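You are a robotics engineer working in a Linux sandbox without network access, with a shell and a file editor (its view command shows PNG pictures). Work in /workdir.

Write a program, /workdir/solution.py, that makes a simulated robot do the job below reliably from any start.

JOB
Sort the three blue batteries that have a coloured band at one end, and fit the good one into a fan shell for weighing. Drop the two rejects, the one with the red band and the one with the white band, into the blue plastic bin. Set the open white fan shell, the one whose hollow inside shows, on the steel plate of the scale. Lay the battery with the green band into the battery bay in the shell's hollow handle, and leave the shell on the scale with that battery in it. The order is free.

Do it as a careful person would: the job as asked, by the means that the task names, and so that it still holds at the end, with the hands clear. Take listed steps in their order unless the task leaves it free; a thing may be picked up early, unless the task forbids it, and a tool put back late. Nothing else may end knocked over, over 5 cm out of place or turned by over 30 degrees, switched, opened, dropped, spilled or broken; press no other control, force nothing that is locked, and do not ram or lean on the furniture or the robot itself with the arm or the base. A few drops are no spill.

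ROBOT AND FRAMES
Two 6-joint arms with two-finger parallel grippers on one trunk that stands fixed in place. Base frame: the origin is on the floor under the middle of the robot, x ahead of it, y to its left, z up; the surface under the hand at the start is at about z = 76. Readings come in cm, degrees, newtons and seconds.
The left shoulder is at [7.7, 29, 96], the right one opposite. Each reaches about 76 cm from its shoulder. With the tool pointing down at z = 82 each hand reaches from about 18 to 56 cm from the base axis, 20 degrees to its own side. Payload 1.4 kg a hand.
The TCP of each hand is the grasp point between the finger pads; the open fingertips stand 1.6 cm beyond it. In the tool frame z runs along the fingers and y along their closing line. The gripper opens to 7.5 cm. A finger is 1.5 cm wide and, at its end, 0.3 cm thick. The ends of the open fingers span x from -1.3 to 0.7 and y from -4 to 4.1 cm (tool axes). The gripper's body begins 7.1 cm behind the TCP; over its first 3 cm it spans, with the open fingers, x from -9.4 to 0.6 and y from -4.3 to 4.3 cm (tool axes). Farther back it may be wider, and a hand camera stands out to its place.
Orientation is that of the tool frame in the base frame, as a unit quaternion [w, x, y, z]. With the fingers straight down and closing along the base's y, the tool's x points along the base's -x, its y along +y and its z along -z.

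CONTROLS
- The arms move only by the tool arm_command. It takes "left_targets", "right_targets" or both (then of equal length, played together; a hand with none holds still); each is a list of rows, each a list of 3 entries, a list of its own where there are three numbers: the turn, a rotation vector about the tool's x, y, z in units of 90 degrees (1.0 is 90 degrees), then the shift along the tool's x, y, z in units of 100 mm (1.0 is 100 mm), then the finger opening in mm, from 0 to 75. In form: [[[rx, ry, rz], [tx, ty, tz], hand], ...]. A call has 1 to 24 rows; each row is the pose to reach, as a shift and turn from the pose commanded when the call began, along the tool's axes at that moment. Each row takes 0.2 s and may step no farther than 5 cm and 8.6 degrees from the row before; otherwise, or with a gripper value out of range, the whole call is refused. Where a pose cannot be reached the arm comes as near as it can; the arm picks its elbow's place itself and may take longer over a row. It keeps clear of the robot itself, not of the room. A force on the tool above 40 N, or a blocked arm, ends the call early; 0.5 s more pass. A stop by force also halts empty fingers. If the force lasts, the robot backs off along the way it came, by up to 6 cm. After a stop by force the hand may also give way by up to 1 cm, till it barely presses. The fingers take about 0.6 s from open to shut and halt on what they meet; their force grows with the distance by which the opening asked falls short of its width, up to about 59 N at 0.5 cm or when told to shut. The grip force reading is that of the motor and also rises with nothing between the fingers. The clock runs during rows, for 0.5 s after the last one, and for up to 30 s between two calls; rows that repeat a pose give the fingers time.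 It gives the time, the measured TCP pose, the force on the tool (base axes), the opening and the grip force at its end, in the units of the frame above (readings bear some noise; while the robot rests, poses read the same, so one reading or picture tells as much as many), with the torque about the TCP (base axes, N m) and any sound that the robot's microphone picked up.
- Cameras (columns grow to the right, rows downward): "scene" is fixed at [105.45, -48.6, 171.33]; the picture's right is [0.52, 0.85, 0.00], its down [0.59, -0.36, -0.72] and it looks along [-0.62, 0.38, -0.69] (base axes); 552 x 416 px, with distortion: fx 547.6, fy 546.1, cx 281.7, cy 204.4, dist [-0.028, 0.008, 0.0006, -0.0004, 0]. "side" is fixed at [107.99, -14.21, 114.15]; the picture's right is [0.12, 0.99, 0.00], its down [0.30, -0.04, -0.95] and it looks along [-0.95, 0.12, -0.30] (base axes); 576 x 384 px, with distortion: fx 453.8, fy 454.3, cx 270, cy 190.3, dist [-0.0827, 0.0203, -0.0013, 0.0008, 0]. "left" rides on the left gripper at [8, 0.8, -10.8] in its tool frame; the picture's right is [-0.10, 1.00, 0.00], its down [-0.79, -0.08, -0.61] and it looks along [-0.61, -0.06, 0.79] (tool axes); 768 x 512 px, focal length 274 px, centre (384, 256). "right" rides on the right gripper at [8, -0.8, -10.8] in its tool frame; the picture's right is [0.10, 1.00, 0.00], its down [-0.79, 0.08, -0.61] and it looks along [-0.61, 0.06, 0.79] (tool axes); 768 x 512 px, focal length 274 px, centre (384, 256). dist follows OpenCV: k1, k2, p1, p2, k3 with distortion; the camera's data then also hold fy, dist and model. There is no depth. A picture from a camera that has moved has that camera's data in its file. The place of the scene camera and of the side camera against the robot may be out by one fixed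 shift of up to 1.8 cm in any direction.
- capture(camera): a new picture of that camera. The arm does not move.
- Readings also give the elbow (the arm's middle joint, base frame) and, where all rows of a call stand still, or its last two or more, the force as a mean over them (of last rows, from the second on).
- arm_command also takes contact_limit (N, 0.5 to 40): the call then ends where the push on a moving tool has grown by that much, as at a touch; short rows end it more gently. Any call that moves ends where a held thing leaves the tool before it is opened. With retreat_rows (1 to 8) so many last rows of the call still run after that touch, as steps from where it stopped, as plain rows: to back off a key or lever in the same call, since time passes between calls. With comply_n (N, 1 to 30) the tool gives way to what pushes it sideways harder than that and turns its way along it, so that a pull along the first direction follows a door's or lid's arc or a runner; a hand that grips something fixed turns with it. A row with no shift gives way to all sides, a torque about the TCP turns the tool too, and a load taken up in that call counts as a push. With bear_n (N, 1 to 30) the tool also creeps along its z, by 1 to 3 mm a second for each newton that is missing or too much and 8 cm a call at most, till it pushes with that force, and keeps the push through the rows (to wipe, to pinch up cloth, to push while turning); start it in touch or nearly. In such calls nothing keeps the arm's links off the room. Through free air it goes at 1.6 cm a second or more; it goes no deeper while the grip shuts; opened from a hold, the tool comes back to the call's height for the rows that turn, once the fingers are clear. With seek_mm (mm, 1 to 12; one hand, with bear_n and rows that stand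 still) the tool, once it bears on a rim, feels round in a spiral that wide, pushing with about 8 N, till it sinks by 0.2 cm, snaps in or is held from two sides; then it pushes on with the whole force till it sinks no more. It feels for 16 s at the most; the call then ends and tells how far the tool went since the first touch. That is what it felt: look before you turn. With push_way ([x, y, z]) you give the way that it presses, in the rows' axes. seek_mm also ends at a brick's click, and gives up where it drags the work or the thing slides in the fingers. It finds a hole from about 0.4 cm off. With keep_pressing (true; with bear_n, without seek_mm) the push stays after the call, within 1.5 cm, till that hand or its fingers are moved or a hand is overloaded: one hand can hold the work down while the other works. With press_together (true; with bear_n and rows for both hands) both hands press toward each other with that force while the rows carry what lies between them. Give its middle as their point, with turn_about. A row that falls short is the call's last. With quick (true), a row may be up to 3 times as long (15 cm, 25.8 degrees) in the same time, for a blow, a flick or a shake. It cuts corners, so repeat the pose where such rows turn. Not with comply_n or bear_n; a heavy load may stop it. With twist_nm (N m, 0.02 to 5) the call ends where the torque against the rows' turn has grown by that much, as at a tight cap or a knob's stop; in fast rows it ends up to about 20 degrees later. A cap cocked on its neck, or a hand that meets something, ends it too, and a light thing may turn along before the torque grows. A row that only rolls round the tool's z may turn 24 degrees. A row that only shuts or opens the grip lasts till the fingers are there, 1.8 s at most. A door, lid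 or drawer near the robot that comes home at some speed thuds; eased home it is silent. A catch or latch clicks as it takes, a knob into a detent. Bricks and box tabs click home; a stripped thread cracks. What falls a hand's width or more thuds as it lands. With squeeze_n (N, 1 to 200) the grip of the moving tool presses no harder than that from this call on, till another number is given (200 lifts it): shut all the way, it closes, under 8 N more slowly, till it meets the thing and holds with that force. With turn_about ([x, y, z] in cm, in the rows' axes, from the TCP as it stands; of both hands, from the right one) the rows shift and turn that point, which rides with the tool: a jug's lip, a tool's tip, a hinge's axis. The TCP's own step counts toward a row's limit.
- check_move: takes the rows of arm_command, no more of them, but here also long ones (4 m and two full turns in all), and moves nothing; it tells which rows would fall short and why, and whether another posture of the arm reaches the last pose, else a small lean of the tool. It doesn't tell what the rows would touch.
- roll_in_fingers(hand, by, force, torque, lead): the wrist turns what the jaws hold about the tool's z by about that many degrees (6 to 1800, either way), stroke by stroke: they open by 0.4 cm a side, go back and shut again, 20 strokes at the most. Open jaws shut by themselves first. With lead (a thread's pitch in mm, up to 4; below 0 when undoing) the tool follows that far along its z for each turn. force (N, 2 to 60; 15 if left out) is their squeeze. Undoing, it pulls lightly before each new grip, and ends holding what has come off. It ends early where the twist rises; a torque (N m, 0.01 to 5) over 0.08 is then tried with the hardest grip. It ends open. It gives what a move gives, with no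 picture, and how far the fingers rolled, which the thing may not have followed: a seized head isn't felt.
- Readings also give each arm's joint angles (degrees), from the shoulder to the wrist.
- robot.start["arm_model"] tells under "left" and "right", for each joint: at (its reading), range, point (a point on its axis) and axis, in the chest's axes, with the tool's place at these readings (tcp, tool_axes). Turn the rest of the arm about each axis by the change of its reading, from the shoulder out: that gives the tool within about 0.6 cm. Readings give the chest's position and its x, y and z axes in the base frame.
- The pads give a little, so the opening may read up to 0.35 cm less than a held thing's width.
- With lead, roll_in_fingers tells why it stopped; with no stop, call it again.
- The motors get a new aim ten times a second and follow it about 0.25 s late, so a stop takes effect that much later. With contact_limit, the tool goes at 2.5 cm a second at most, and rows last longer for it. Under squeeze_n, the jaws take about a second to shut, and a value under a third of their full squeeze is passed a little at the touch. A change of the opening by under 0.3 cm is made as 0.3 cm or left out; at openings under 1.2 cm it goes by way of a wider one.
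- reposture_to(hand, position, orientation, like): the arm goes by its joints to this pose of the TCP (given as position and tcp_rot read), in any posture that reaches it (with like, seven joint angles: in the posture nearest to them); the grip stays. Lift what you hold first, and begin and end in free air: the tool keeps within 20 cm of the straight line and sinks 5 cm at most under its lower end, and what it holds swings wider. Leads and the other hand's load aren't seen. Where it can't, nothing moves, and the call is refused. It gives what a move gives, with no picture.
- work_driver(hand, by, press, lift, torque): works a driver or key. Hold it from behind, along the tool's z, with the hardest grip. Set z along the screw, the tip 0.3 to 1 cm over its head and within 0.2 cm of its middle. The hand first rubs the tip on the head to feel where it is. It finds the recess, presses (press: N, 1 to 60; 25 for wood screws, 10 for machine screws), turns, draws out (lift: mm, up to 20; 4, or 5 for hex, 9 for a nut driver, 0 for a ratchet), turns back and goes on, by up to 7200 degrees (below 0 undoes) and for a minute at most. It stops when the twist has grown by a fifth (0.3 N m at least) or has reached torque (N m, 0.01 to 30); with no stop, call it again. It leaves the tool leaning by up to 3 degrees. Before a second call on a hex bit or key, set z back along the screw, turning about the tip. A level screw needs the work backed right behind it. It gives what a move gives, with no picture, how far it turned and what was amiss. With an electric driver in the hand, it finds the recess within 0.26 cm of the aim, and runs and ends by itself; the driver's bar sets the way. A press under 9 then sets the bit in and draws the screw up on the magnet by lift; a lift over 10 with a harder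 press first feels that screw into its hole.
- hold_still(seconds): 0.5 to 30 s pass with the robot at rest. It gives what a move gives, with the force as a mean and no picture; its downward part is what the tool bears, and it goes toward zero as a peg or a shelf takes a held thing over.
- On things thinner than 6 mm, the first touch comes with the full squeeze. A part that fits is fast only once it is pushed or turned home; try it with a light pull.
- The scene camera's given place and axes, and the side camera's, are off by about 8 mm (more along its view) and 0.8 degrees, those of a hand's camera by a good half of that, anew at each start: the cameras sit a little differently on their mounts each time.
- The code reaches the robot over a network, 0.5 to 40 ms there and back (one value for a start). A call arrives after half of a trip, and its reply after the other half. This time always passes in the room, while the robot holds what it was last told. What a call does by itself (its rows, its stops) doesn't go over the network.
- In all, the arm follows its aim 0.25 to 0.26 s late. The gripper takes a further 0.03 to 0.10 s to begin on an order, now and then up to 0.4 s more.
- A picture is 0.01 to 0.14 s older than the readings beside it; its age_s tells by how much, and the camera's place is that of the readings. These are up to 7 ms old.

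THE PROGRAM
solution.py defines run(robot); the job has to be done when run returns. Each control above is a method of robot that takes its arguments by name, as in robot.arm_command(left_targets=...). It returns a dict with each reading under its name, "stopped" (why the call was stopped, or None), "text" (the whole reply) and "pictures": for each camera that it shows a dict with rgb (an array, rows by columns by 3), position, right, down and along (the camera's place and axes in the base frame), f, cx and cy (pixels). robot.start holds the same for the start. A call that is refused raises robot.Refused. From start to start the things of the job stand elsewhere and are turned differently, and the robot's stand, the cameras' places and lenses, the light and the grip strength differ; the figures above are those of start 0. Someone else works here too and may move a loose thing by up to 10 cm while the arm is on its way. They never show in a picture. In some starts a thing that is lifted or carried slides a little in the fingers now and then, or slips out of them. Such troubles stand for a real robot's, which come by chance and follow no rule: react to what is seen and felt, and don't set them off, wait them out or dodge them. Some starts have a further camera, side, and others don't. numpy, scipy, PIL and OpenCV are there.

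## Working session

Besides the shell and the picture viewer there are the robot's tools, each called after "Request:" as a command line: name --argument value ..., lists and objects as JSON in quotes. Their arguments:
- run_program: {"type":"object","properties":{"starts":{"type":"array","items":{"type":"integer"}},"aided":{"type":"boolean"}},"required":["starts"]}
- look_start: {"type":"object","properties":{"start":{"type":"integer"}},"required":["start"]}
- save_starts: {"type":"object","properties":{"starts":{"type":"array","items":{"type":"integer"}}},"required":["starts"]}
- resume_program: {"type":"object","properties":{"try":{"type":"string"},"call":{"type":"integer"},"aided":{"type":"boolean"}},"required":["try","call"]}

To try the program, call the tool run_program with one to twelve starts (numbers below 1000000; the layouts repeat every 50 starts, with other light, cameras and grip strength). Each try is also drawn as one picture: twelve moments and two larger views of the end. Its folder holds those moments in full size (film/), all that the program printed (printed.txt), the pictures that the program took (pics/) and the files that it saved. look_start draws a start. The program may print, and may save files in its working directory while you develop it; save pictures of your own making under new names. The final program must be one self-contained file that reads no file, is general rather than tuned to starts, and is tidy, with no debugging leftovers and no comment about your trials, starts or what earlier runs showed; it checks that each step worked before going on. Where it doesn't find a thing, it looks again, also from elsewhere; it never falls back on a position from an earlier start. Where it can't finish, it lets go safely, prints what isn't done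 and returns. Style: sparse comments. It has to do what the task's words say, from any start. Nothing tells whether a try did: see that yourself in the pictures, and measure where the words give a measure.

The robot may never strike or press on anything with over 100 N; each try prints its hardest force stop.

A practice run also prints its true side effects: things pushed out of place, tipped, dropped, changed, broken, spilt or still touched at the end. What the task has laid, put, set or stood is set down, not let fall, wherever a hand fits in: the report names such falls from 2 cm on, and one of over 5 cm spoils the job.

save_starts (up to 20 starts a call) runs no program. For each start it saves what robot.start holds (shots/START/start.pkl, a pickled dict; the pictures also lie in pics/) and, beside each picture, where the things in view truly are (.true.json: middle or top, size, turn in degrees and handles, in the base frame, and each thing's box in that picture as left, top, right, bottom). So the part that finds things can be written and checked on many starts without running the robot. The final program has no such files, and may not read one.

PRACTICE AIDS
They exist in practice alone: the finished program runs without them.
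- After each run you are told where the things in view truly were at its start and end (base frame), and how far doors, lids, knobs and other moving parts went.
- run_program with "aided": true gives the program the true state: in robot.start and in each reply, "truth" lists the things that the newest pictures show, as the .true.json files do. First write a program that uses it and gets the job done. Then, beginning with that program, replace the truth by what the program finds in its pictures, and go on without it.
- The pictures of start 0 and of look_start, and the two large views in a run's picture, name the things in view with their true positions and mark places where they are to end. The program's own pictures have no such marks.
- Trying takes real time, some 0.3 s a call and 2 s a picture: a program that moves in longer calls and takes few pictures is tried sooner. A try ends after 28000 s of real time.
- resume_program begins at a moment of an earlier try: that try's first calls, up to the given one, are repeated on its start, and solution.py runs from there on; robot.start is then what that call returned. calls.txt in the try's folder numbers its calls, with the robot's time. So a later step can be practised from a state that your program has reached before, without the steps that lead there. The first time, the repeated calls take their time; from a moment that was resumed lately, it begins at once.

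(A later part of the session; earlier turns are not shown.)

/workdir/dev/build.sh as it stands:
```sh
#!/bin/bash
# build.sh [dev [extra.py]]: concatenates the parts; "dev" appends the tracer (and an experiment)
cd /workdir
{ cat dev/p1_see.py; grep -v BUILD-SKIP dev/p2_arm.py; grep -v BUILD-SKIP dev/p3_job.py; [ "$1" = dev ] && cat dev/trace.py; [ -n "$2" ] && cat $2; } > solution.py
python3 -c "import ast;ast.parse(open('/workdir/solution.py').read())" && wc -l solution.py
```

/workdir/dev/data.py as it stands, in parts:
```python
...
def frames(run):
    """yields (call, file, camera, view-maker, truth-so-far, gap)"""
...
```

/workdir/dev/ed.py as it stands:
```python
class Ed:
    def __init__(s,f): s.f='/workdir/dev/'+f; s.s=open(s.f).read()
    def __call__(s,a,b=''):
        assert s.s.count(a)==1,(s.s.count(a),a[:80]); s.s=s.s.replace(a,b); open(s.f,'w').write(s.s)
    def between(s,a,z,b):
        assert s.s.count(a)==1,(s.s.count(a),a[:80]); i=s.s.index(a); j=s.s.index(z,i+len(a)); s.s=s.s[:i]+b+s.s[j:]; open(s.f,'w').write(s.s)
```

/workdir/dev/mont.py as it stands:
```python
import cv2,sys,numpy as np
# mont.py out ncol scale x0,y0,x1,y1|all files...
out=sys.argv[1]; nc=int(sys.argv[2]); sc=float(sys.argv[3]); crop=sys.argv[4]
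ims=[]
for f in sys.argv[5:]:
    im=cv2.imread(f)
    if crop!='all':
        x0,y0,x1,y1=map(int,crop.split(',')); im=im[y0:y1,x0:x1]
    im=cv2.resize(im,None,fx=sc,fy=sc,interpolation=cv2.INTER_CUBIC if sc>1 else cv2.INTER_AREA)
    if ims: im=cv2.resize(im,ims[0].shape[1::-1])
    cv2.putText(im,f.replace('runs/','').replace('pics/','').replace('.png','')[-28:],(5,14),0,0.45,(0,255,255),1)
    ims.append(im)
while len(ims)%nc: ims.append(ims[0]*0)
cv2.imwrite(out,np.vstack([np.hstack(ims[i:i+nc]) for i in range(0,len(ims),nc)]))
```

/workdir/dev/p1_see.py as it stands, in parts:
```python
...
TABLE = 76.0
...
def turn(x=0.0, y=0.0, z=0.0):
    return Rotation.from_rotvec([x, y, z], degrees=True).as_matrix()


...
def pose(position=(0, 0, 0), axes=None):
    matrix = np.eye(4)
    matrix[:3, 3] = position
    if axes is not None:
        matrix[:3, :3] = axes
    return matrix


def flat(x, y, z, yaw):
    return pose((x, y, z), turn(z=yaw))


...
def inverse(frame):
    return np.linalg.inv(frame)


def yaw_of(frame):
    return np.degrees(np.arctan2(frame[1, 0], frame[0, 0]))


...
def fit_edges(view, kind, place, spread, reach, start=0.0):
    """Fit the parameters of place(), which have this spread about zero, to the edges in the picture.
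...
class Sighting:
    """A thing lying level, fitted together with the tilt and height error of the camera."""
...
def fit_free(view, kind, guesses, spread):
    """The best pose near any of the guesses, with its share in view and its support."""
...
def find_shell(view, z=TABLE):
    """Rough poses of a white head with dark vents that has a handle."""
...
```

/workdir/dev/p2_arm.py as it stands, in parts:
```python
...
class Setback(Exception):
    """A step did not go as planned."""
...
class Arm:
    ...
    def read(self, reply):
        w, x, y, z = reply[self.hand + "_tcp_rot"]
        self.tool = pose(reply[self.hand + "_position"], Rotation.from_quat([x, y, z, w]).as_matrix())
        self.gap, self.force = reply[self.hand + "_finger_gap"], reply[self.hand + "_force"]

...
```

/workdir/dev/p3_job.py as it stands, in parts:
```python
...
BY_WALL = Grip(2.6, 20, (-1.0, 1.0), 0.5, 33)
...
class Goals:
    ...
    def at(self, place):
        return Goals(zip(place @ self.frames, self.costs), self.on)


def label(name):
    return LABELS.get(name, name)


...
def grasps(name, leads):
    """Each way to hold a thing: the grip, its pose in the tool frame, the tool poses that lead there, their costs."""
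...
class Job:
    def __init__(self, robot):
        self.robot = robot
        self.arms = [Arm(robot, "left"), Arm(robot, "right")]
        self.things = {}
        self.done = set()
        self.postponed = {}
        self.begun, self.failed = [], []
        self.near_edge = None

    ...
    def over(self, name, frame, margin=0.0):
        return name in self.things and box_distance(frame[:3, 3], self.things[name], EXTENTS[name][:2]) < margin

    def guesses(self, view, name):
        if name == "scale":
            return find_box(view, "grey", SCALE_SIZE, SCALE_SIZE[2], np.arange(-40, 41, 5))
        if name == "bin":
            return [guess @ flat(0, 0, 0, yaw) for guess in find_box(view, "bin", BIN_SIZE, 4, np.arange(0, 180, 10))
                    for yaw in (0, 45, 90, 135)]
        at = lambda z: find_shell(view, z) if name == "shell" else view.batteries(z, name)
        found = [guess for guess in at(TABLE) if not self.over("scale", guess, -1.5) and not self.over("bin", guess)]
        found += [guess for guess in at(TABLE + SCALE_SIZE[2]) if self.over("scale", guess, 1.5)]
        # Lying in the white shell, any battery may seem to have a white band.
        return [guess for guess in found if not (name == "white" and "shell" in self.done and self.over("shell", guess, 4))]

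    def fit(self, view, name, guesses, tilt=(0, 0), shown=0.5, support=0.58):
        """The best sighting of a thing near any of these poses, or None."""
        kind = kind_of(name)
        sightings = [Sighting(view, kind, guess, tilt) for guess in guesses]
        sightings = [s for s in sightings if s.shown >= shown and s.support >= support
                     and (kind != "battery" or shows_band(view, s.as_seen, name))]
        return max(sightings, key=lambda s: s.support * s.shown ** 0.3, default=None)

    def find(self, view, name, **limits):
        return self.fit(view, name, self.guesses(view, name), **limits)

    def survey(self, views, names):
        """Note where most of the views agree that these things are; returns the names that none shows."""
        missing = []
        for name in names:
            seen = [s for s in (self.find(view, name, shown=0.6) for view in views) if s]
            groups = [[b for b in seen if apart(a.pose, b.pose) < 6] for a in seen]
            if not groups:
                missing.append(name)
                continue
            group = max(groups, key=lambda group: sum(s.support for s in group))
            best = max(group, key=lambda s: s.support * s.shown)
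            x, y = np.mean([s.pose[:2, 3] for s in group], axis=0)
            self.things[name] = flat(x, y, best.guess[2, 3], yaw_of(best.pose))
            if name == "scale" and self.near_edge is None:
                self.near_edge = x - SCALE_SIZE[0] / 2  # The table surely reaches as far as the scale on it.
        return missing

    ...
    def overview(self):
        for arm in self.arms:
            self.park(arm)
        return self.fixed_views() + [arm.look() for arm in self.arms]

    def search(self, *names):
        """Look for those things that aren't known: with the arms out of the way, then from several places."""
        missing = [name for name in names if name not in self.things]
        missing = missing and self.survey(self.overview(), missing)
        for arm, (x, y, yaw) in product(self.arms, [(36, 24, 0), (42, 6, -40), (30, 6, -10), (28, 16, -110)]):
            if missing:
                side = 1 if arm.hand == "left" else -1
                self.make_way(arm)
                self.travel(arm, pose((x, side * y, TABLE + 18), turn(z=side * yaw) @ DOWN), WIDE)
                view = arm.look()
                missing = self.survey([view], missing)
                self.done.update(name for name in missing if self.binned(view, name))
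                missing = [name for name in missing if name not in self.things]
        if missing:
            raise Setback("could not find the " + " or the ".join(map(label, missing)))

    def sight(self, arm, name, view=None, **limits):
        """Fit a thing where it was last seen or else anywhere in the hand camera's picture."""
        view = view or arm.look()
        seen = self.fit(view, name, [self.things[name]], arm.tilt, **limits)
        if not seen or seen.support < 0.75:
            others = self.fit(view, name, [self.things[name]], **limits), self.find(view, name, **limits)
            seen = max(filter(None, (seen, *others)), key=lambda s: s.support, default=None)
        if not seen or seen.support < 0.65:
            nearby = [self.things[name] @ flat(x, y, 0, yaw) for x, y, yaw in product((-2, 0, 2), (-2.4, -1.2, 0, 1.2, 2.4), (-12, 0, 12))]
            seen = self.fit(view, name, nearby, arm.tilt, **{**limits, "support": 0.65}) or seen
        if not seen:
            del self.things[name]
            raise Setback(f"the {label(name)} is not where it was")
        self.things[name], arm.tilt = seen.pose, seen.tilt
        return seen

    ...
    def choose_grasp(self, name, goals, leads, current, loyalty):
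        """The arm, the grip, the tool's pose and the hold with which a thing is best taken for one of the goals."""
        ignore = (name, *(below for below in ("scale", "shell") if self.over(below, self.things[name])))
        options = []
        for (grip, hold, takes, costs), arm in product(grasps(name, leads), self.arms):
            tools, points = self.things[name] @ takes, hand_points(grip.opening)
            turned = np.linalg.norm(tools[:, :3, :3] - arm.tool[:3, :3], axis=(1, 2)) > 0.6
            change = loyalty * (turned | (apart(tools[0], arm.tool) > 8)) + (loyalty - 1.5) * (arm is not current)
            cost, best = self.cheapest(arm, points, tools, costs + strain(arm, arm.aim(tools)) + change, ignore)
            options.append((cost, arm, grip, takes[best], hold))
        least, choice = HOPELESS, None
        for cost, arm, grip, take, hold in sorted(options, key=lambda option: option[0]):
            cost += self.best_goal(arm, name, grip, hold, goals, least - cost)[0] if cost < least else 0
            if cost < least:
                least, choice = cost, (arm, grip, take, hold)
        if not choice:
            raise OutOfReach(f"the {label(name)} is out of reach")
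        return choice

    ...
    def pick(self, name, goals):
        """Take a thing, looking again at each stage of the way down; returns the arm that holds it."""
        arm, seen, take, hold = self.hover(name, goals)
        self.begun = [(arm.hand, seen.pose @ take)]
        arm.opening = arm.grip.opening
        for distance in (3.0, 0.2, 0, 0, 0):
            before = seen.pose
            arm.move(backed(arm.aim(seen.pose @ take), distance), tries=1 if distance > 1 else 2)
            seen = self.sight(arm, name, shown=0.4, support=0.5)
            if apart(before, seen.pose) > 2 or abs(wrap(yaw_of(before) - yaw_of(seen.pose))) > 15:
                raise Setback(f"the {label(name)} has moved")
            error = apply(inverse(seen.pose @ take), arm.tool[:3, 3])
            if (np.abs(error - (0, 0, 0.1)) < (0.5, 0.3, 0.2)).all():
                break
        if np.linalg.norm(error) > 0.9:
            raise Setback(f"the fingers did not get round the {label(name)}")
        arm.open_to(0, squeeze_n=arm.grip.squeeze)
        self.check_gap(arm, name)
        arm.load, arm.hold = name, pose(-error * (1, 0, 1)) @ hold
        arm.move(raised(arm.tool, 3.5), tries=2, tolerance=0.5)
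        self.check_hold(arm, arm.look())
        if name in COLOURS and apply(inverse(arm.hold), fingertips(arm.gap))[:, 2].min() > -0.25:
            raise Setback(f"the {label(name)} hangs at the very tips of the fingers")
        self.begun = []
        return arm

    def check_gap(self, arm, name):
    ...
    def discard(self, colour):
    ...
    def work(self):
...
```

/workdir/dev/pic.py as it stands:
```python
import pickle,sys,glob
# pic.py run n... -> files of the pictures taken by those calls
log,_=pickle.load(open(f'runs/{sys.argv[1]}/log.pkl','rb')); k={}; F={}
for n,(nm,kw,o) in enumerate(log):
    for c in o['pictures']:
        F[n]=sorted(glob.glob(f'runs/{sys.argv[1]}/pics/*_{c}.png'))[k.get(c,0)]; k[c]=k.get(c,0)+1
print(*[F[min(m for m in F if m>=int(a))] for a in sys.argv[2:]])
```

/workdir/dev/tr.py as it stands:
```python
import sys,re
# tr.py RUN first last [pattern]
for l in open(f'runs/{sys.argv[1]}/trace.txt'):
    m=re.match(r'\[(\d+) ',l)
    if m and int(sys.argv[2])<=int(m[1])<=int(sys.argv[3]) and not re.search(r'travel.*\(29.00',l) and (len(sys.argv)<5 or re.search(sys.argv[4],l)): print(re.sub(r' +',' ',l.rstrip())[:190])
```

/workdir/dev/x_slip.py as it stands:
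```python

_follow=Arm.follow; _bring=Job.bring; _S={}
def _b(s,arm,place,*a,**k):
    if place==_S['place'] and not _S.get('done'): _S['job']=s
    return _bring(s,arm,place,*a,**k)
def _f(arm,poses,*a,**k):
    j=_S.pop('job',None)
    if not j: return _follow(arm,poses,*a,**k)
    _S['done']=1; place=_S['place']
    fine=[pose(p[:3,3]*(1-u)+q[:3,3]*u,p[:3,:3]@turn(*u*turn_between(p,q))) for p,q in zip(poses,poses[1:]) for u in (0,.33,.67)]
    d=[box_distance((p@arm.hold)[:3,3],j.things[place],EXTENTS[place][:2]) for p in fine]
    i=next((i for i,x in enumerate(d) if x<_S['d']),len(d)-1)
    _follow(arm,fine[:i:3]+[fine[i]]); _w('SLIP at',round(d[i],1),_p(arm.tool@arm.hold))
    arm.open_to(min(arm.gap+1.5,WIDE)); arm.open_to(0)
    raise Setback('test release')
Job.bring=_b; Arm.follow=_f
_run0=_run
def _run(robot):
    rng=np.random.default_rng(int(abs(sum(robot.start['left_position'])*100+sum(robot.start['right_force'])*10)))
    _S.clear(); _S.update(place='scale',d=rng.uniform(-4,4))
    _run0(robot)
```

```bash
cd /workdir; for s in 83 110 118 105 124 127 134 138; do n=$(grep -m1 SLIP runs/023_start$s/trace.txt | sed 's/^\[\([0-9]*\).*/\1/'); echo "--- $s $n $(grep 'END shell' runs/023_start$s/trace.txt)"; python3 dev/tr.py 023_start$s $n $((n+22)) 'SLIP|sight|survey|grasp|SETBACK in sight' | cut -c1-165 | head -6; done
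```

```text
--- 83 79 [138 253s] END shell TRUE [47.3, -12.0, 78.3] y-62.0 t30
[79 159s] SLIP at 0.1 (45.21 -13.09 83.64 y-79.8)
[90 176s] survey [('shell', '(47.89 -11.31 76.00 y-61.1)')] missing []
[90 176s] grasp shell right 7.5 (-2.00 0.62 2.10 y-0.0) lean -0 side 0 at (47.89 -11.31 76.00 y-61.1)
[92 183s] SETBACK in sight : the fan shell is not where it was
[98 189s] survey [('shell', '(47.89 -11.30 76.00 y-61.1)')] missing []
[98 189s] grasp shell right 7.5 (-2.00 0.62 2.10 y-0.0) lean -0 side 0 at (47.89 -11.30 76.00 y-61.1)
--- 110 77 [136 212s] END shell TRUE [41.8, -16.3, 78.4] y-6.0 t23
[77 129s] SLIP at -0.6 (40.92 -18.15 79.47 y-16.7)
[88 145s] survey [('shell', '(42.43 -18.42 76.00 y9.2)')] missing []
[88 145s] grasp shell right 7.5 (1.00 0.55 2.10 y180.0) lean -0 side 0 at (42.43 -18.42 76.00 y9.2)
[90 150s] SETBACK in sight : the fan shell is not where it was
[96 156s] survey [('shell', '(41.95 -19.61 76.00 y-4.1)')] missing []
[96 156s] grasp shell right 7.5 (1.00 0.55 2.10 y180.0) lean -0 side 0 at (41.95 -19.61 76.00 y-4.1)
--- 118 74 [231 389s] END shell TRUE [50.8, -14.4, 78.2] y-62.0 t28
[74 117s] SLIP at 1.9 (49.72 -15.88 79.65 y-53.5)
[85 134s] survey [] missing ['shell']
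[87 137s] survey [] missing ['shell']
[89 141s] survey [] missing ['shell']
[91 144s] survey [] missing ['shell']
[93 148s] survey [] missing ['shell']
--- 105 75 [142 207s] END shell TRUE [47.9, -32.0, 79.1] y89.0 t0
[75 128s] SLIP at 1.2 (46.19 -22.06 82.71 y-1.4)
[86 144s] survey [('shell', '(45.87 -20.69 76.00 y-1.2)')] missing []
[86 144s] grasp shell right 2.6 (-0.10 2.94 3.05 y-175.0) lean 5 side 0 at (45.87 -20.69 76.00 y-1.2)
[88 149s] sight shell (45.72 -20.30 75.75 y-0.9) sh 1.00 su 0.98 tilt [1.2, -1.7] tool-in [-1.06, 2.43, 12.55] TRUE [45.9, -20.4, 77.3] y0.0 t0
[88 149s] grasp shell right 2.6 (-0.10 2.94 3.05 y-175.0) lean 5 side 0 at (45.72 -20.30 75.75 y-0.9)
[90 151s] sight shell (45.75 -20.27 75.87 y-0.8) sh 0.74 su 0.96 tilt [1.6, -1.3] tool-in [-0.11, 2.72, 5.98] TRUE [45.9, -20.4, 77.3] y0.0 t0
--- 124 82 [151 224s] END shell TRUE [37.9, -27.0, 79.1] y-91.0 t0
[82 142s] SLIP at -3.1 (40.47 -21.90 79.69 y-119.4)
[93 158s] survey [('shell', '(40.70 -22.39 77.80 y-110.5)')] missing []
[93 158s] grasp shell right 7.5 (1.00 0.55 2.10 y-0.0) lean -0 side 0 at (40.70 -22.39 77.80 y-110.5)
[95 164s] sight shell (41.18 -21.60 77.43 y-114.4) sh 1.00 su 0.72 tilt [-2.4, 3.5] tool-in [2.02, 0.34, 11.68] TRUE [40.9, -21.5, 79.1] y-113.0 t0
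[95 164s] grasp shell right 7.5 (1.00 0.55 2.10 y-0.0) lean -0 side 0 at (41.18 -21.60 77.43 y-114.4)
[97 167s] sight shell (40.98 -21.70 77.57 y-114.3) sh 1.00 su 0.64 tilt [-2.2, 3.5] tool-in [0.72, 0.89, 5.02] TRUE [40.9, -21.5, 79.1] y-113.0 t0
--- 127 74 [143 205s] END shell TRUE [38.1, -26.8, 79.1] y99.0 t0
[74 120s] SLIP at 2.6 (42.75 -16.10 79.71 y22.4)
[85 136s] survey [('shell', '(42.97 -16.40 76.00 y15.5)')] missing []
[85 136s] grasp shell right 2.6 (0.00 2.95 3.00 y-175.0) lean -0 side 0 at (42.97 -16.40 76.00 y15.5)
[87 142s] sight shell (43.26 -15.20 76.50 y17.0) sh 0.97 su 0.97 tilt [-4.3, 5.5] tool-in [-0.75, 1.82, 11.77] TRUE [42.5, -15.4, 78.3] y16.0 t7
[87 142s] grasp shell right 7.5 (3.34 0.60 2.19 y-179.5) lean 10 side -3 at (43.26 -15.20 76.50 y17.0)
[89 144s] sight shell (42.79 -15.45 76.36 y16.8) sh 0.83 su 0.93 tilt [-4.5, 6.5] tool-in [3.67, 1.13, 5.35] TRUE [42.5, -15.4, 78.3] y16.0 t7
--- 134 71 [165 210s] END shell TRUE [38.0, -26.8, 79.1] y-60.0 t0
[71 115s] SLIP at -3.9 (41.45 -22.20 79.74 y-61.2)
[82 131s] survey [('shell', '(40.94 -21.01 77.80 y-63.2)')] missing []
[82 131s] grasp shell right 7.5 (0.93 0.55 2.13 y-0.0) lean -5 side 0 at (40.94 -21.01 77.80 y-63.2)
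[84 137s] sight shell (42.53 -21.14 77.73 y-62.7) sh 0.94 su 0.83 tilt [-2.0, 0.2] tool-in [-0.62, -0.89, 11.34] TRUE [42.4, -21.7, 79.1] y-64.0 t0
[84 137s] grasp shell right 7.5 (0.93 0.55 2.13 y-0.0) lean -5 side 0 at (42.53 -21.14 77.73 y-62.7)
[86 139s] sight shell (42.48 -21.55 77.71 y-62.9) sh 0.93 su 0.79 tilt [-1.8, 0.6] tool-in [-0.09, 0.99, 5.3] TRUE [42.4, -21.7, 79.1] y-64.0 t0
--- 138 76 [176 245s] END shell TRUE [38.1, -26.6, 79.1] y-80.0 t0
[76 133s] SLIP at -0.6 (40.52 -18.65 79.66 y143.6)
[87 149s] survey [('shell', '(41.15 -15.58 77.80 y142.8)')] missing []
[87 149s] grasp shell right 7.5 (1.00 0.44 2.31 y-0.0) lean 0 side -6 at (41.15 -15.58 77.80 y142.8)
[89 154s] sight shell (41.09 -15.49 77.15 y139.1) sh 1.00 su 0.95 tilt [-5.6, -3.7] tool-in [0.98, -0.33, 12.1] TRUE [41.7, -17.2, 78.8] y141.0 t15
[89 154s] grasp shell right 7.5 (3.50 0.55 2.10 y-0.0) lean -0 side 0 at (41.09 -15.49 77.15 y139.1)
[91 156s] sight shell (41.55 -16.20 76.86 y139.0) sh 1.00 su 0.90 tilt [-9.6, -0.9] tool-in [4.61, 0.28, 4.82] TRUE [41.7, -17.2, 78.8] y141.0 t15
```

```bash
cd /workdir; python3 dev/mont.py /tmp/m.png 2 0.9 all $(python3 dev/pic.py 023_start83 92) $(python3 dev/pic.py 023_start110 90) $(python3 dev/pic.py 023_start118 93) $(python3 dev/pic.py 023_start138 89); cat dev/data.py; sed -n 1,30p dev/evalsee.py
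```

```text
import pickle,glob,sys,cv2,json; sys.path.insert(0,'/workdir/dev')
from p3_job import *
TN={'red':'red-ringed battery','white':'white-ringed battery','green':'green-ringed battery','shell':'fan shell','bin':'parts bin','scale':'bench scale'}
class R: pass
def frames(run):
    """yields (call, file, camera, view-maker, truth-so-far, gap)"""
    log,ev=pickle.load(open(f'{run}/log.pkl','rb')); files={c:sorted(glob.glob(f'{run}/pics/*_{c}.png')) for c in('left','right','scene','side')}; k={c:0 for c in files}
    r=R(); r.start=log[0][2]; arms={h:Arm(r,h) for h in('left','right')}; truth={}
    sh={h:next((e[4] for e in ev[::-1] if e[1]==h),np.zeros(3)) for h in arms}
    for n,(name,kw,o) in enumerate(log):
        if 'left_position' in o:
            for a in arms.values(): a.read(o)
        for t in o.get('truth',[]): truth[t['name']]=t
        for c,p in o['pictures'].items():
            f=files[c][k[c]]; k[c]+=1
            def mk(f=f,p=p,c=c,T=arms[c].tool if c in arms else None,g=arms[c].gap if c in arms else None):
                v=View({**p,'rgb':cv2.imread(f)[...,::-1]},T,g)
                if T is not None: v.mount(sh[c])
                return v
            yield n,f,c,mk,dict(truth),(arms[c].gap if c in arms else None),{e[2]:e[3] for e in ev if e[0]==n}
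import sys,time,json,pickle; sys.path.insert(0,'dev')
from p1_see import *
np.set_printoptions(suppress=True,precision=2,linewidth=170,legacy='1.25')
def tcp(o,h): q=o[h+'_tcp_rot']; return pose(o[h+'_position'],Rotation.from_quat(q[1:]+q[:1]).as_matrix())
def views(s):
    st=pickle.load(open(f'shots/{s}/start.pkl','rb')); V={}; tips={}
    for c,p in st['pictures'].items():
        if c in('left','right'):
            v=View(p,tcp(st,c),st[c+'_finger_gap']); t=camera_shift(v)
            if t is not None: tips[c]=t
            v.mount(np.zeros(3) if t is None else t)
            V[c]=v
        else: V[c]=View(p)
    th={t['name']:t for t in json.load(open(f'shots/{s}/pics/000_scene.true.json'))['things']}
    return V,th,tips
def draw(v,items):
    im=np.clip(np.dstack([1-v.darkness]*3)*300,0,255).astype('uint8'); im[v.hidden>0,0]=120
    for kind,F in items:
        for u in v.project(apply(F,MODELS[kind][2](v,F)[:,0])): cv2.circle(im,tuple(np.rint(u).astype(int)),0,(0,0,255),1)
    return im
if __name__=='__main__':
    rows=[];TP=[];t0=time.time()
    for s in range(int(sys.argv[1]),int(sys.argv[2])):
        V,th,tips=views(s); TP+=list(tips.values())
        for c,v in V.items():
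            out=[]
            for col,g in find_batteries(v).items(): out.append((col+'-ringed battery',Sighting(v,'battery',g),0,360))
            for g in find_shell(v): out.append(('fan shell',Sighting(v,'shell',g),0,360))
            for g in find_box(v,'grey',SCALE_SIZE,1.8,np.arange(-85,90,5)): out.append(('bench scale',Sighting(v,'scale',g,2),90,180))
            for g in find_box(v,'bin',BIN_SIZE,4,np.arange(0,180,10)): out.append(('parts bin',Sighting(v,'bin',g,3),90,180))
```

View /tmp/m.png

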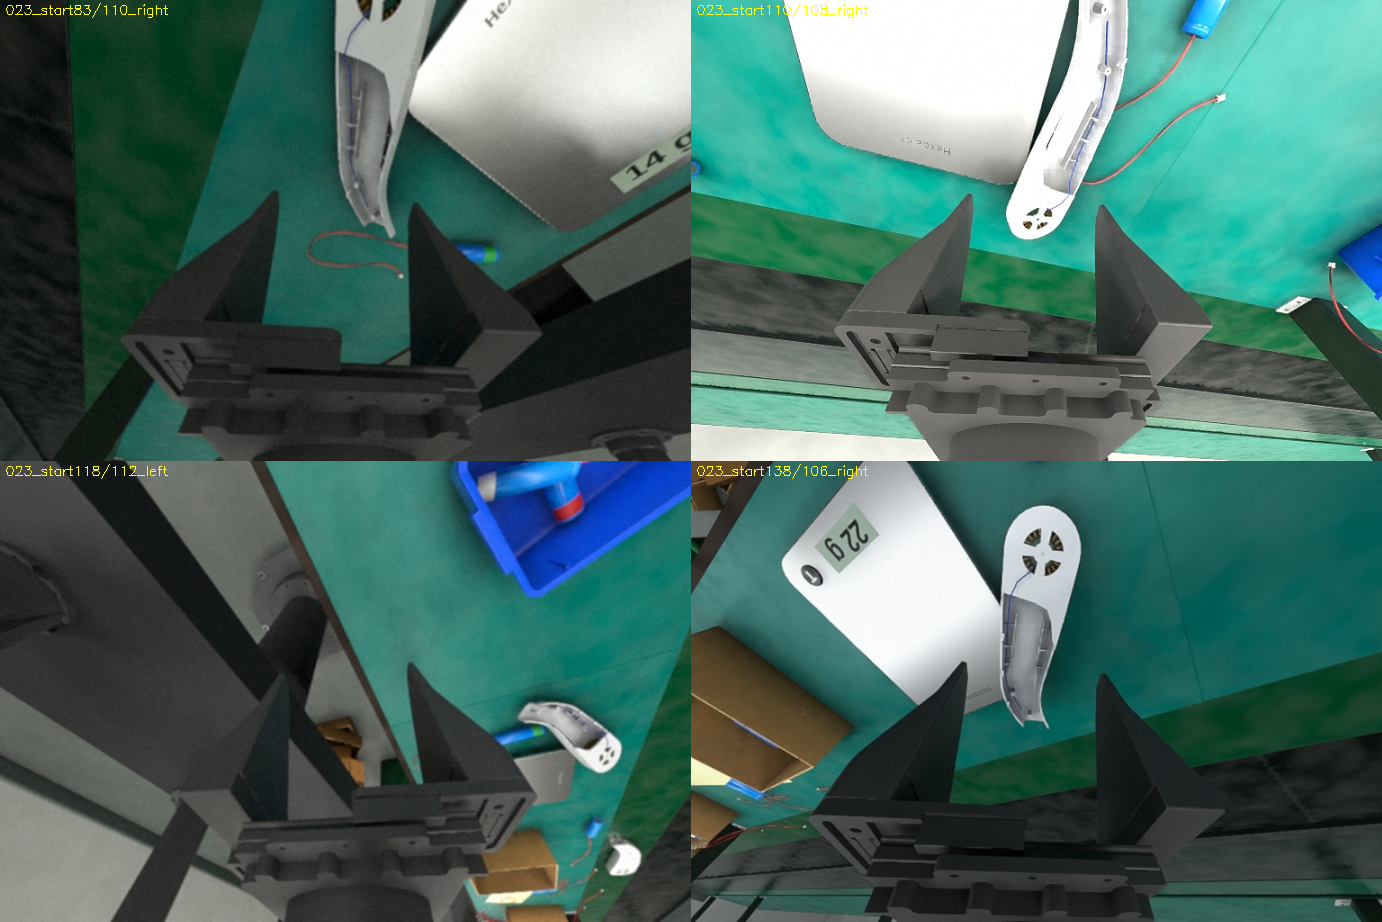

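```bash
cd /workdir/dev; cp p1_see.py p1_v3.bak; cp p2_arm.py p2_v3.bak; cp p3_job.py p3_v3.bak; python3 - <<'E'
from ed import Ed
e=Ed('p1_see.py')
e.between('''class Sighting:''','''def fit_free(''','''class Sighting:
    """A thing lying level, fitted together with the camera's tilt, or a leaning thing at the tilt given."""

    def __init__(self, view, kind, guess, tilt=(0, 0)):
        pivot = pose((guess if view.tool is None else view.tool)[:3, 3])
        if leans(guess):
            lying = lambda x: pose(x[:3]) @ guess @ pose(axes=turn(x[4], x[5], x[3]))
            tilt_of, start, spread = lambda x: tilt, 0, (3, 3, 0.6, 20, 10, 6)
        else:
            lying = lambda x: flat(*(guess[:3, 3] + x[:3]), yaw_of(guess) + x[3])
            tilt_of, start = lambda x: x[4:], np.r_[0, 0, 0, 0, tilt]
            spread = (3, 3, 0.4, 20, *[0.8 if view.tool is None else 3.0] * 2)
        place = lambda x: pivot @ pose(axes=turn(*tilt_of(x))) @ inverse(pivot) @ lying(x)
        x, self.shown, self.support = fit_edges(view, kind, place, spread, 2.5 if kind in ("scale", "bin") else 0.9, start)
        self.guess, self.pose, self.as_seen, self.tilt = guess, lying(x), place(x), tilt_of(x)


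''')
e('''def arc(centre''','''def leans(frame):
    return frame[2, 2] < np.cos(np.radians(6))


def arc(centre''')
e('''def find_box(view''','''def propped(frame):
    """Poses of a shell that is about there but leans on something."""
    level = flat(*frame[:2, 3], TABLE + 1.1, yaw_of(frame))
    return [level @ pose((0, y, 0), turn(x=roll) @ turn(y=pitch))
            for y, roll, pitch in product((-1.6, 0, 1.6), (-27, -12, 12, 27), (-7, 7))]


def find_box(view''')
E
cat > t_prop.py <<'E'
from data import *
import time
def desc(s):
    if not s: return '-'
    F=s.pose; return '(%.1f %.1f %.1f y%.0f r%.0f p%.0f) sh%.2f su%.2f'%(*F[:3,3],yaw_of(F),np.degrees(np.arcsin(F[2,1])),np.degrees(np.arcsin(F[2,0])),s.shown,s.support)
best=lambda L:max([s for s in L if s.shown>.5],key=lambda s:s.support*s.shown**.3,default=None)
for run,a,b,g in(('023_start83',87,92,flat(47.89,-11.31,76,-61.1)),('023_start110',85,90,flat(42.43,-18.42,76,9.2)),('023_start118',82,104,None),('023_start138',84,91,flat(41.15,-15.58,77.8,142.8)),('023_start124',90,97,flat(40.7,-22.4,77.8,-110.5)),('023_start105',83,88,flat(45.87,-20.69,76,-1.2))):
    print(run)
    for n,f,c,mk,truth,gap,ev in frames('../runs/'+run):
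        if not a<=n<=b: continue
        v=mk(); t=truth['fan shell']; t0=time.time()
        G=find_shell(v,TABLE+1)
        lv=best([Sighting(v,'shell',q) for z in (0,1.8) for q in find_shell(v,TABLE+z)])
        pr=best([Sighting(v,'shell',p) for q in G for p in propped(q)])
        o=f'{n} {c} L {desc(lv)} | P {desc(pr)}'
        if g is not None and c in('left','right'): o+=' | G '+desc(best([Sighting(v,'shell',p) for p in propped(g)]))
        print(' ',o,'%.1fs'%(time.time()-t0))
    print('  true',t['centre'],t['yaw'],t['tilt'])
E
python3 t_prop.py
```

```text
023_start83
  87 scene L (48.7 -10.8 78.0 y-62 r0 p-0) sh1.00 su0.71 | P (47.7 -12.3 76.7 y-55 r-18 p13) sh1.00 su0.86 1.4s
  88 side L (50.4 -23.0 76.1 y82 r0 p0) sh1.00 su0.37 | P (47.7 -13.6 77.7 y-60 r-30 p8) sh1.00 su0.65 0.6s
  89 left L - | P - | G - 0.1s
  90 right L (21.2 -25.8 76.1 y41 r0 p0) sh0.56 su0.25 | P (20.7 -27.1 77.4 y54 r38 p-2) sh0.63 su0.26 | G (46.0 -13.0 76.9 y-99 r-21 p24) sh1.00 su0.44 1.2s
  92 right L (40.4 -9.7 76.1 y-37 r0 p-0) sh0.83 su0.18 | P - | G (46.5 -13.2 77.2 y-60 r-35 p5) sh0.66 su0.92 0.3s
  true [47.3, -12.0, 78.3] -62.0 30
023_start110
  85 scene L (44.1 -12.3 77.8 y-37 r0 p-0) sh1.00 su0.50 | P (24.1 -31.9 77.1 y-101 r32 p-14) sh1.00 su0.55 1.5s
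  86 side L (41.6 -15.3 77.9 y-4 r0 p-0) sh1.00 su0.75 | P (41.9 -17.5 77.0 y1 r-4 p3) sh1.00 su0.75 0.8s
  87 left L - | P - | G - 0.1s
  88 right L (46.1 -16.0 75.8 y167 r0 p0) sh1.00 su0.21 | P (38.0 -21.1 77.2 y177 r59 p-5) sh1.00 su0.51 | G (42.6 -18.4 76.8 y6 r-4 p-10) sh1.00 su0.44 1.8s
  90 right L (41.5 -16.2 76.5 y-7 r0 p-0) sh0.97 su0.41 | P (41.4 -17.0 77.0 y-6 r-23 p-1) sh0.98 su0.61 | G (40.9 -17.8 78.0 y1 r-14 p-7) sh0.95 su0.53 1.5s
  true [41.8, -16.3, 78.4] -6.0 23
023_start118
  82 scene L (53.1 -13.5 78.1 y-59 r0 p-0) sh1.00 su0.50 | P (51.6 -14.4 77.3 y-58 r-25 p5) sh1.00 su0.88 1.5s
  83 side L (35.9 -32.1 76.2 y-63 r0 p-0) sh1.00 su0.48 | P (35.7 -30.5 77.1 y-65 r-8 p-2) sh1.00 su0.47 1.0s
  84 left L - | P - 0.1s
  85 right L (39.1 -33.4 75.9 y143 r0 p0) sh1.00 su0.19 | P (26.9 -35.5 77.0 y57 r39 p-12) sh1.00 su0.20 0.6s
  87 left L - | P - 0.1s
  89 left L (32.1 -25.2 76.0 y-88 r0 p-0) sh1.00 su0.31 | P - 0.1s
  91 left L - | P - 0.1s
  93 left L - | P - 0.1s
  97 right L (32.6 -26.2 76.1 y-88 r0 p-0) sh1.00 su0.22 | P (29.3 -27.5 76.5 y-73 r-30 p-21) sh1.00 su0.22 1.1s
  99 right L (57.6 -9.3 76.5 y-67 r0 p-0) sh1.00 su0.64 | P (49.7 -17.0 77.3 y-69 r-45 p-26) sh1.00 su0.35 1.1s
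  101 right L (36.1 -34.8 76.0 y109 r0 p0) sh0.91 su0.15 | P (31.5 -34.4 76.6 y90 r31 p-9) sh0.74 su0.30 0.6s
  103 right L - | P - 0.1s
  true [50.8, -14.4, 78.2] -62.0 28
023_start138
  84 scene L (41.3 -16.4 76.0 y139 r0 p0) sh1.00 su0.74 | P (41.2 -16.9 76.7 y141 r13 p-9) sh1.00 su0.92 0.6s
  85 side L (38.0 -17.9 76.0 y134 r0 p0) sh1.00 su0.65 | P (29.7 -19.5 77.2 y53 r-3 p-8) sh1.00 su0.60 0.5s
  86 left L - | P - | G - 0.1s
  87 right L (44.1 -12.5 78.1 y143 r0 p0) sh1.00 su0.76 | P (43.0 -17.5 77.4 y141 r10 p-7) sh1.00 su0.91 | G (41.8 -17.0 77.7 y142 r10 p-6) sh1.00 su0.45 1.9s
  89 right L (41.1 -15.4 77.1 y139 r0 p0) sh1.00 su0.95 | P (41.7 -16.8 77.3 y139 r8 p-7) sh1.00 su0.96 | G (41.7 -16.8 77.3 y139 r8 p-7) sh1.00 su0.96 1.2s
  91 right L (41.5 -16.2 76.9 y139 r0 p0) sh1.00 su0.90 | P (41.6 -17.0 77.4 y139 r8 p-7) sh1.00 su0.90 | G (41.6 -17.0 77.4 y139 r7 p-7) sh1.00 su0.90 2.1s
  true [41.7, -17.2, 78.8] 141.0 15
023_start124
  90 scene L (40.1 -24.1 76.1 y-113 r0 p-0) sh1.00 su0.60 | P (40.6 -23.9 77.1 y-113 r-1 p1) sh1.00 su0.60 1.4s
  91 side L (38.1 -21.6 76.6 y-110 r0 p-0) sh1.00 su0.84 | P (39.2 -22.1 77.3 y-109 r-1 p1) sh1.00 su0.84 0.6s
  92 left L - | P - | G - 0.1s
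  93 right L (40.8 -21.0 77.9 y-113 r0 p-0) sh1.00 su0.81 | P (39.4 -21.5 78.0 y-115 r-7 p3) sh1.00 su0.83 | G (39.4 -21.5 78.0 y-115 r-7 p3) sh1.00 su0.85 1.3s
  95 right L (41.1 -21.6 77.4 y-114 r0 p-0) sh1.00 su0.72 | P (40.3 -22.0 77.4 y-114 r-6 p4) sh1.00 su0.74 | G (40.3 -22.0 77.4 y-115 r-6 p4) sh1.00 su0.74 0.6s
  97 right L (40.9 -21.7 77.5 y-114 r0 p-0) sh1.00 su0.64 | P (40.6 -21.8 77.6 y-114 r-4 p3) sh1.00 su0.65 | G (40.6 -21.8 77.6 y-114 r-4 p3) sh1.00 su0.65 0.7s
  true [40.9, -21.5, 79.1] -113.0 0
023_start105
  83 scene L (52.3 -27.0 76.0 y85 r0 p0) sh1.00 su0.38 | P (46.3 -19.1 77.0 y-12 r5 p-2) sh1.00 su0.53 0.5s
  84 side L (45.5 -22.0 76.1 y12 r0 p0) sh1.00 su0.57 | P (45.8 -21.8 76.9 y0 r0 p-1) sh1.00 su0.66 1.0s
  85 left L - | P - | G - 0.1s
  86 right L (45.9 -20.7 75.7 y-1 r0 p-0) sh1.00 su0.95 | P (46.8 -20.8 75.9 y-2 r0 p3) sh1.00 su0.95 | G (46.9 -20.7 75.8 y-2 r1 p3) sh1.00 su0.95 1.8s
  88 right L (45.7 -20.3 75.7 y-1 r0 p-0) sh1.00 su0.98 | P (46.1 -20.1 75.7 y-1 r1 p2) sh1.00 su0.98 | G (46.1 -20.1 75.8 y-1 r1 p2) sh1.00 su0.98 2.0s
  true [45.9, -20.4, 77.3] 0.0 0
```

```bash
cd /workdir/dev; python3 - <<'E'
from ed import Ed
e=Ed('p1_see.py')
e('''self.guess, self.pose, self.as_seen, self.tilt = guess, lying(x), place(x), tilt_of(x)
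''','''self.guess, self.pose, self.as_seen, self.tilt = guess, lying(x), place(x), tilt_of(x)
        self.merit = (self.support - 0.1 * leans(guess)) * self.shown ** 0.3
''')
e=Ed('p3_job.py')
e('''        self.done = set()
''','''        self.done, self.lost = set(), set()
''')
e('''        # Lying in the white shell''','''        if name == "shell" and name in self.lost:
            found += [leaning for guess in at(TABLE + 1) for leaning in propped(guess)]
        # Lying in the white shell''')
e('''        sightings = [s for s in sightings if s.shown >= shown and s.support >= support
''','''        sightings = [s for s in sightings if s.shown >= shown and s.support >= support and s.pose[2, 2] > 0.7
''')
e('''        return max(sightings, key=lambda s: s.support * s.shown ** 0.3, default=None)''','''        return max(sightings, key=lambda s: s.merit, default=None)''')
e('''            self.things[name] = flat(x, y, best.guess[2, 3], yaw_of(best.pose))
''','''            self.things[name] = pose((x, y, best.guess[2, 3]), best.pose[:3, :3])
''')
e('''        missing = missing and self.survey(self.overview(), missing)
''','''        self.lost.update(missing)
        missing = missing and self.survey(self.overview(), missing)
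''')
e('''            others = self.fit(view, name, [self.things[name]], **limits), self.find(view, name, **limits)
            seen = max(filter(None, (seen, *others)), key=lambda s: s.support, default=None)
''','''            guesses = [self.things[name], *self.guesses(view, name)]
            guesses += propped(self.things[name]) if name == "shell" and name in self.lost else []
            seen = max(filter(None, (seen, self.fit(view, name, guesses, **limits))), key=lambda s: s.merit, default=None)
''')
e('''        ignore = (name, *(below for below in ("scale", "shell") if self.over(below, self.things[name])))
        options = []
        for (grip, hold, takes, costs), arm in product(grasps(name, leads), self.arms):
''','''        leaning = leans(self.things[name])
        ignore = (name, *(below for below in ("scale", "shell") if self.over(below, self.things[name]) and not leaning))
        options = []
        for (grip, hold, takes, costs), arm in product(grasps(name, leads), self.arms):
            if leaning and grip is not BY_WALL:
                continue
''')
e('''            raise Setback(f"the {label(name)} hangs at the very tips of the fingers")
        self.begun = []
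''','''            raise Setback(f"the {label(name)} hangs at the very tips of the fingers")
        self.begun = []
        self.lost.discard(name)
''')
E
cd ..; sed -i "s/rng.uniform(-4,4)/rng.uniform(-2,2.5)/" dev/x_slip.py; python3 - <<'E'
s=open('/workdir/dev/x_slip.py').read()
s=s.replace("    _run0(robot)","    job=Job(robot); job.done={'red','white'}; job.inspect=lambda:None; job.work(); print('done',job.done)")
open('/workdir/dev/x_slip2.py','w').write(s)
E
dev/build.sh dev dev/x_slip.py
```

```text
1379 solution.py
```

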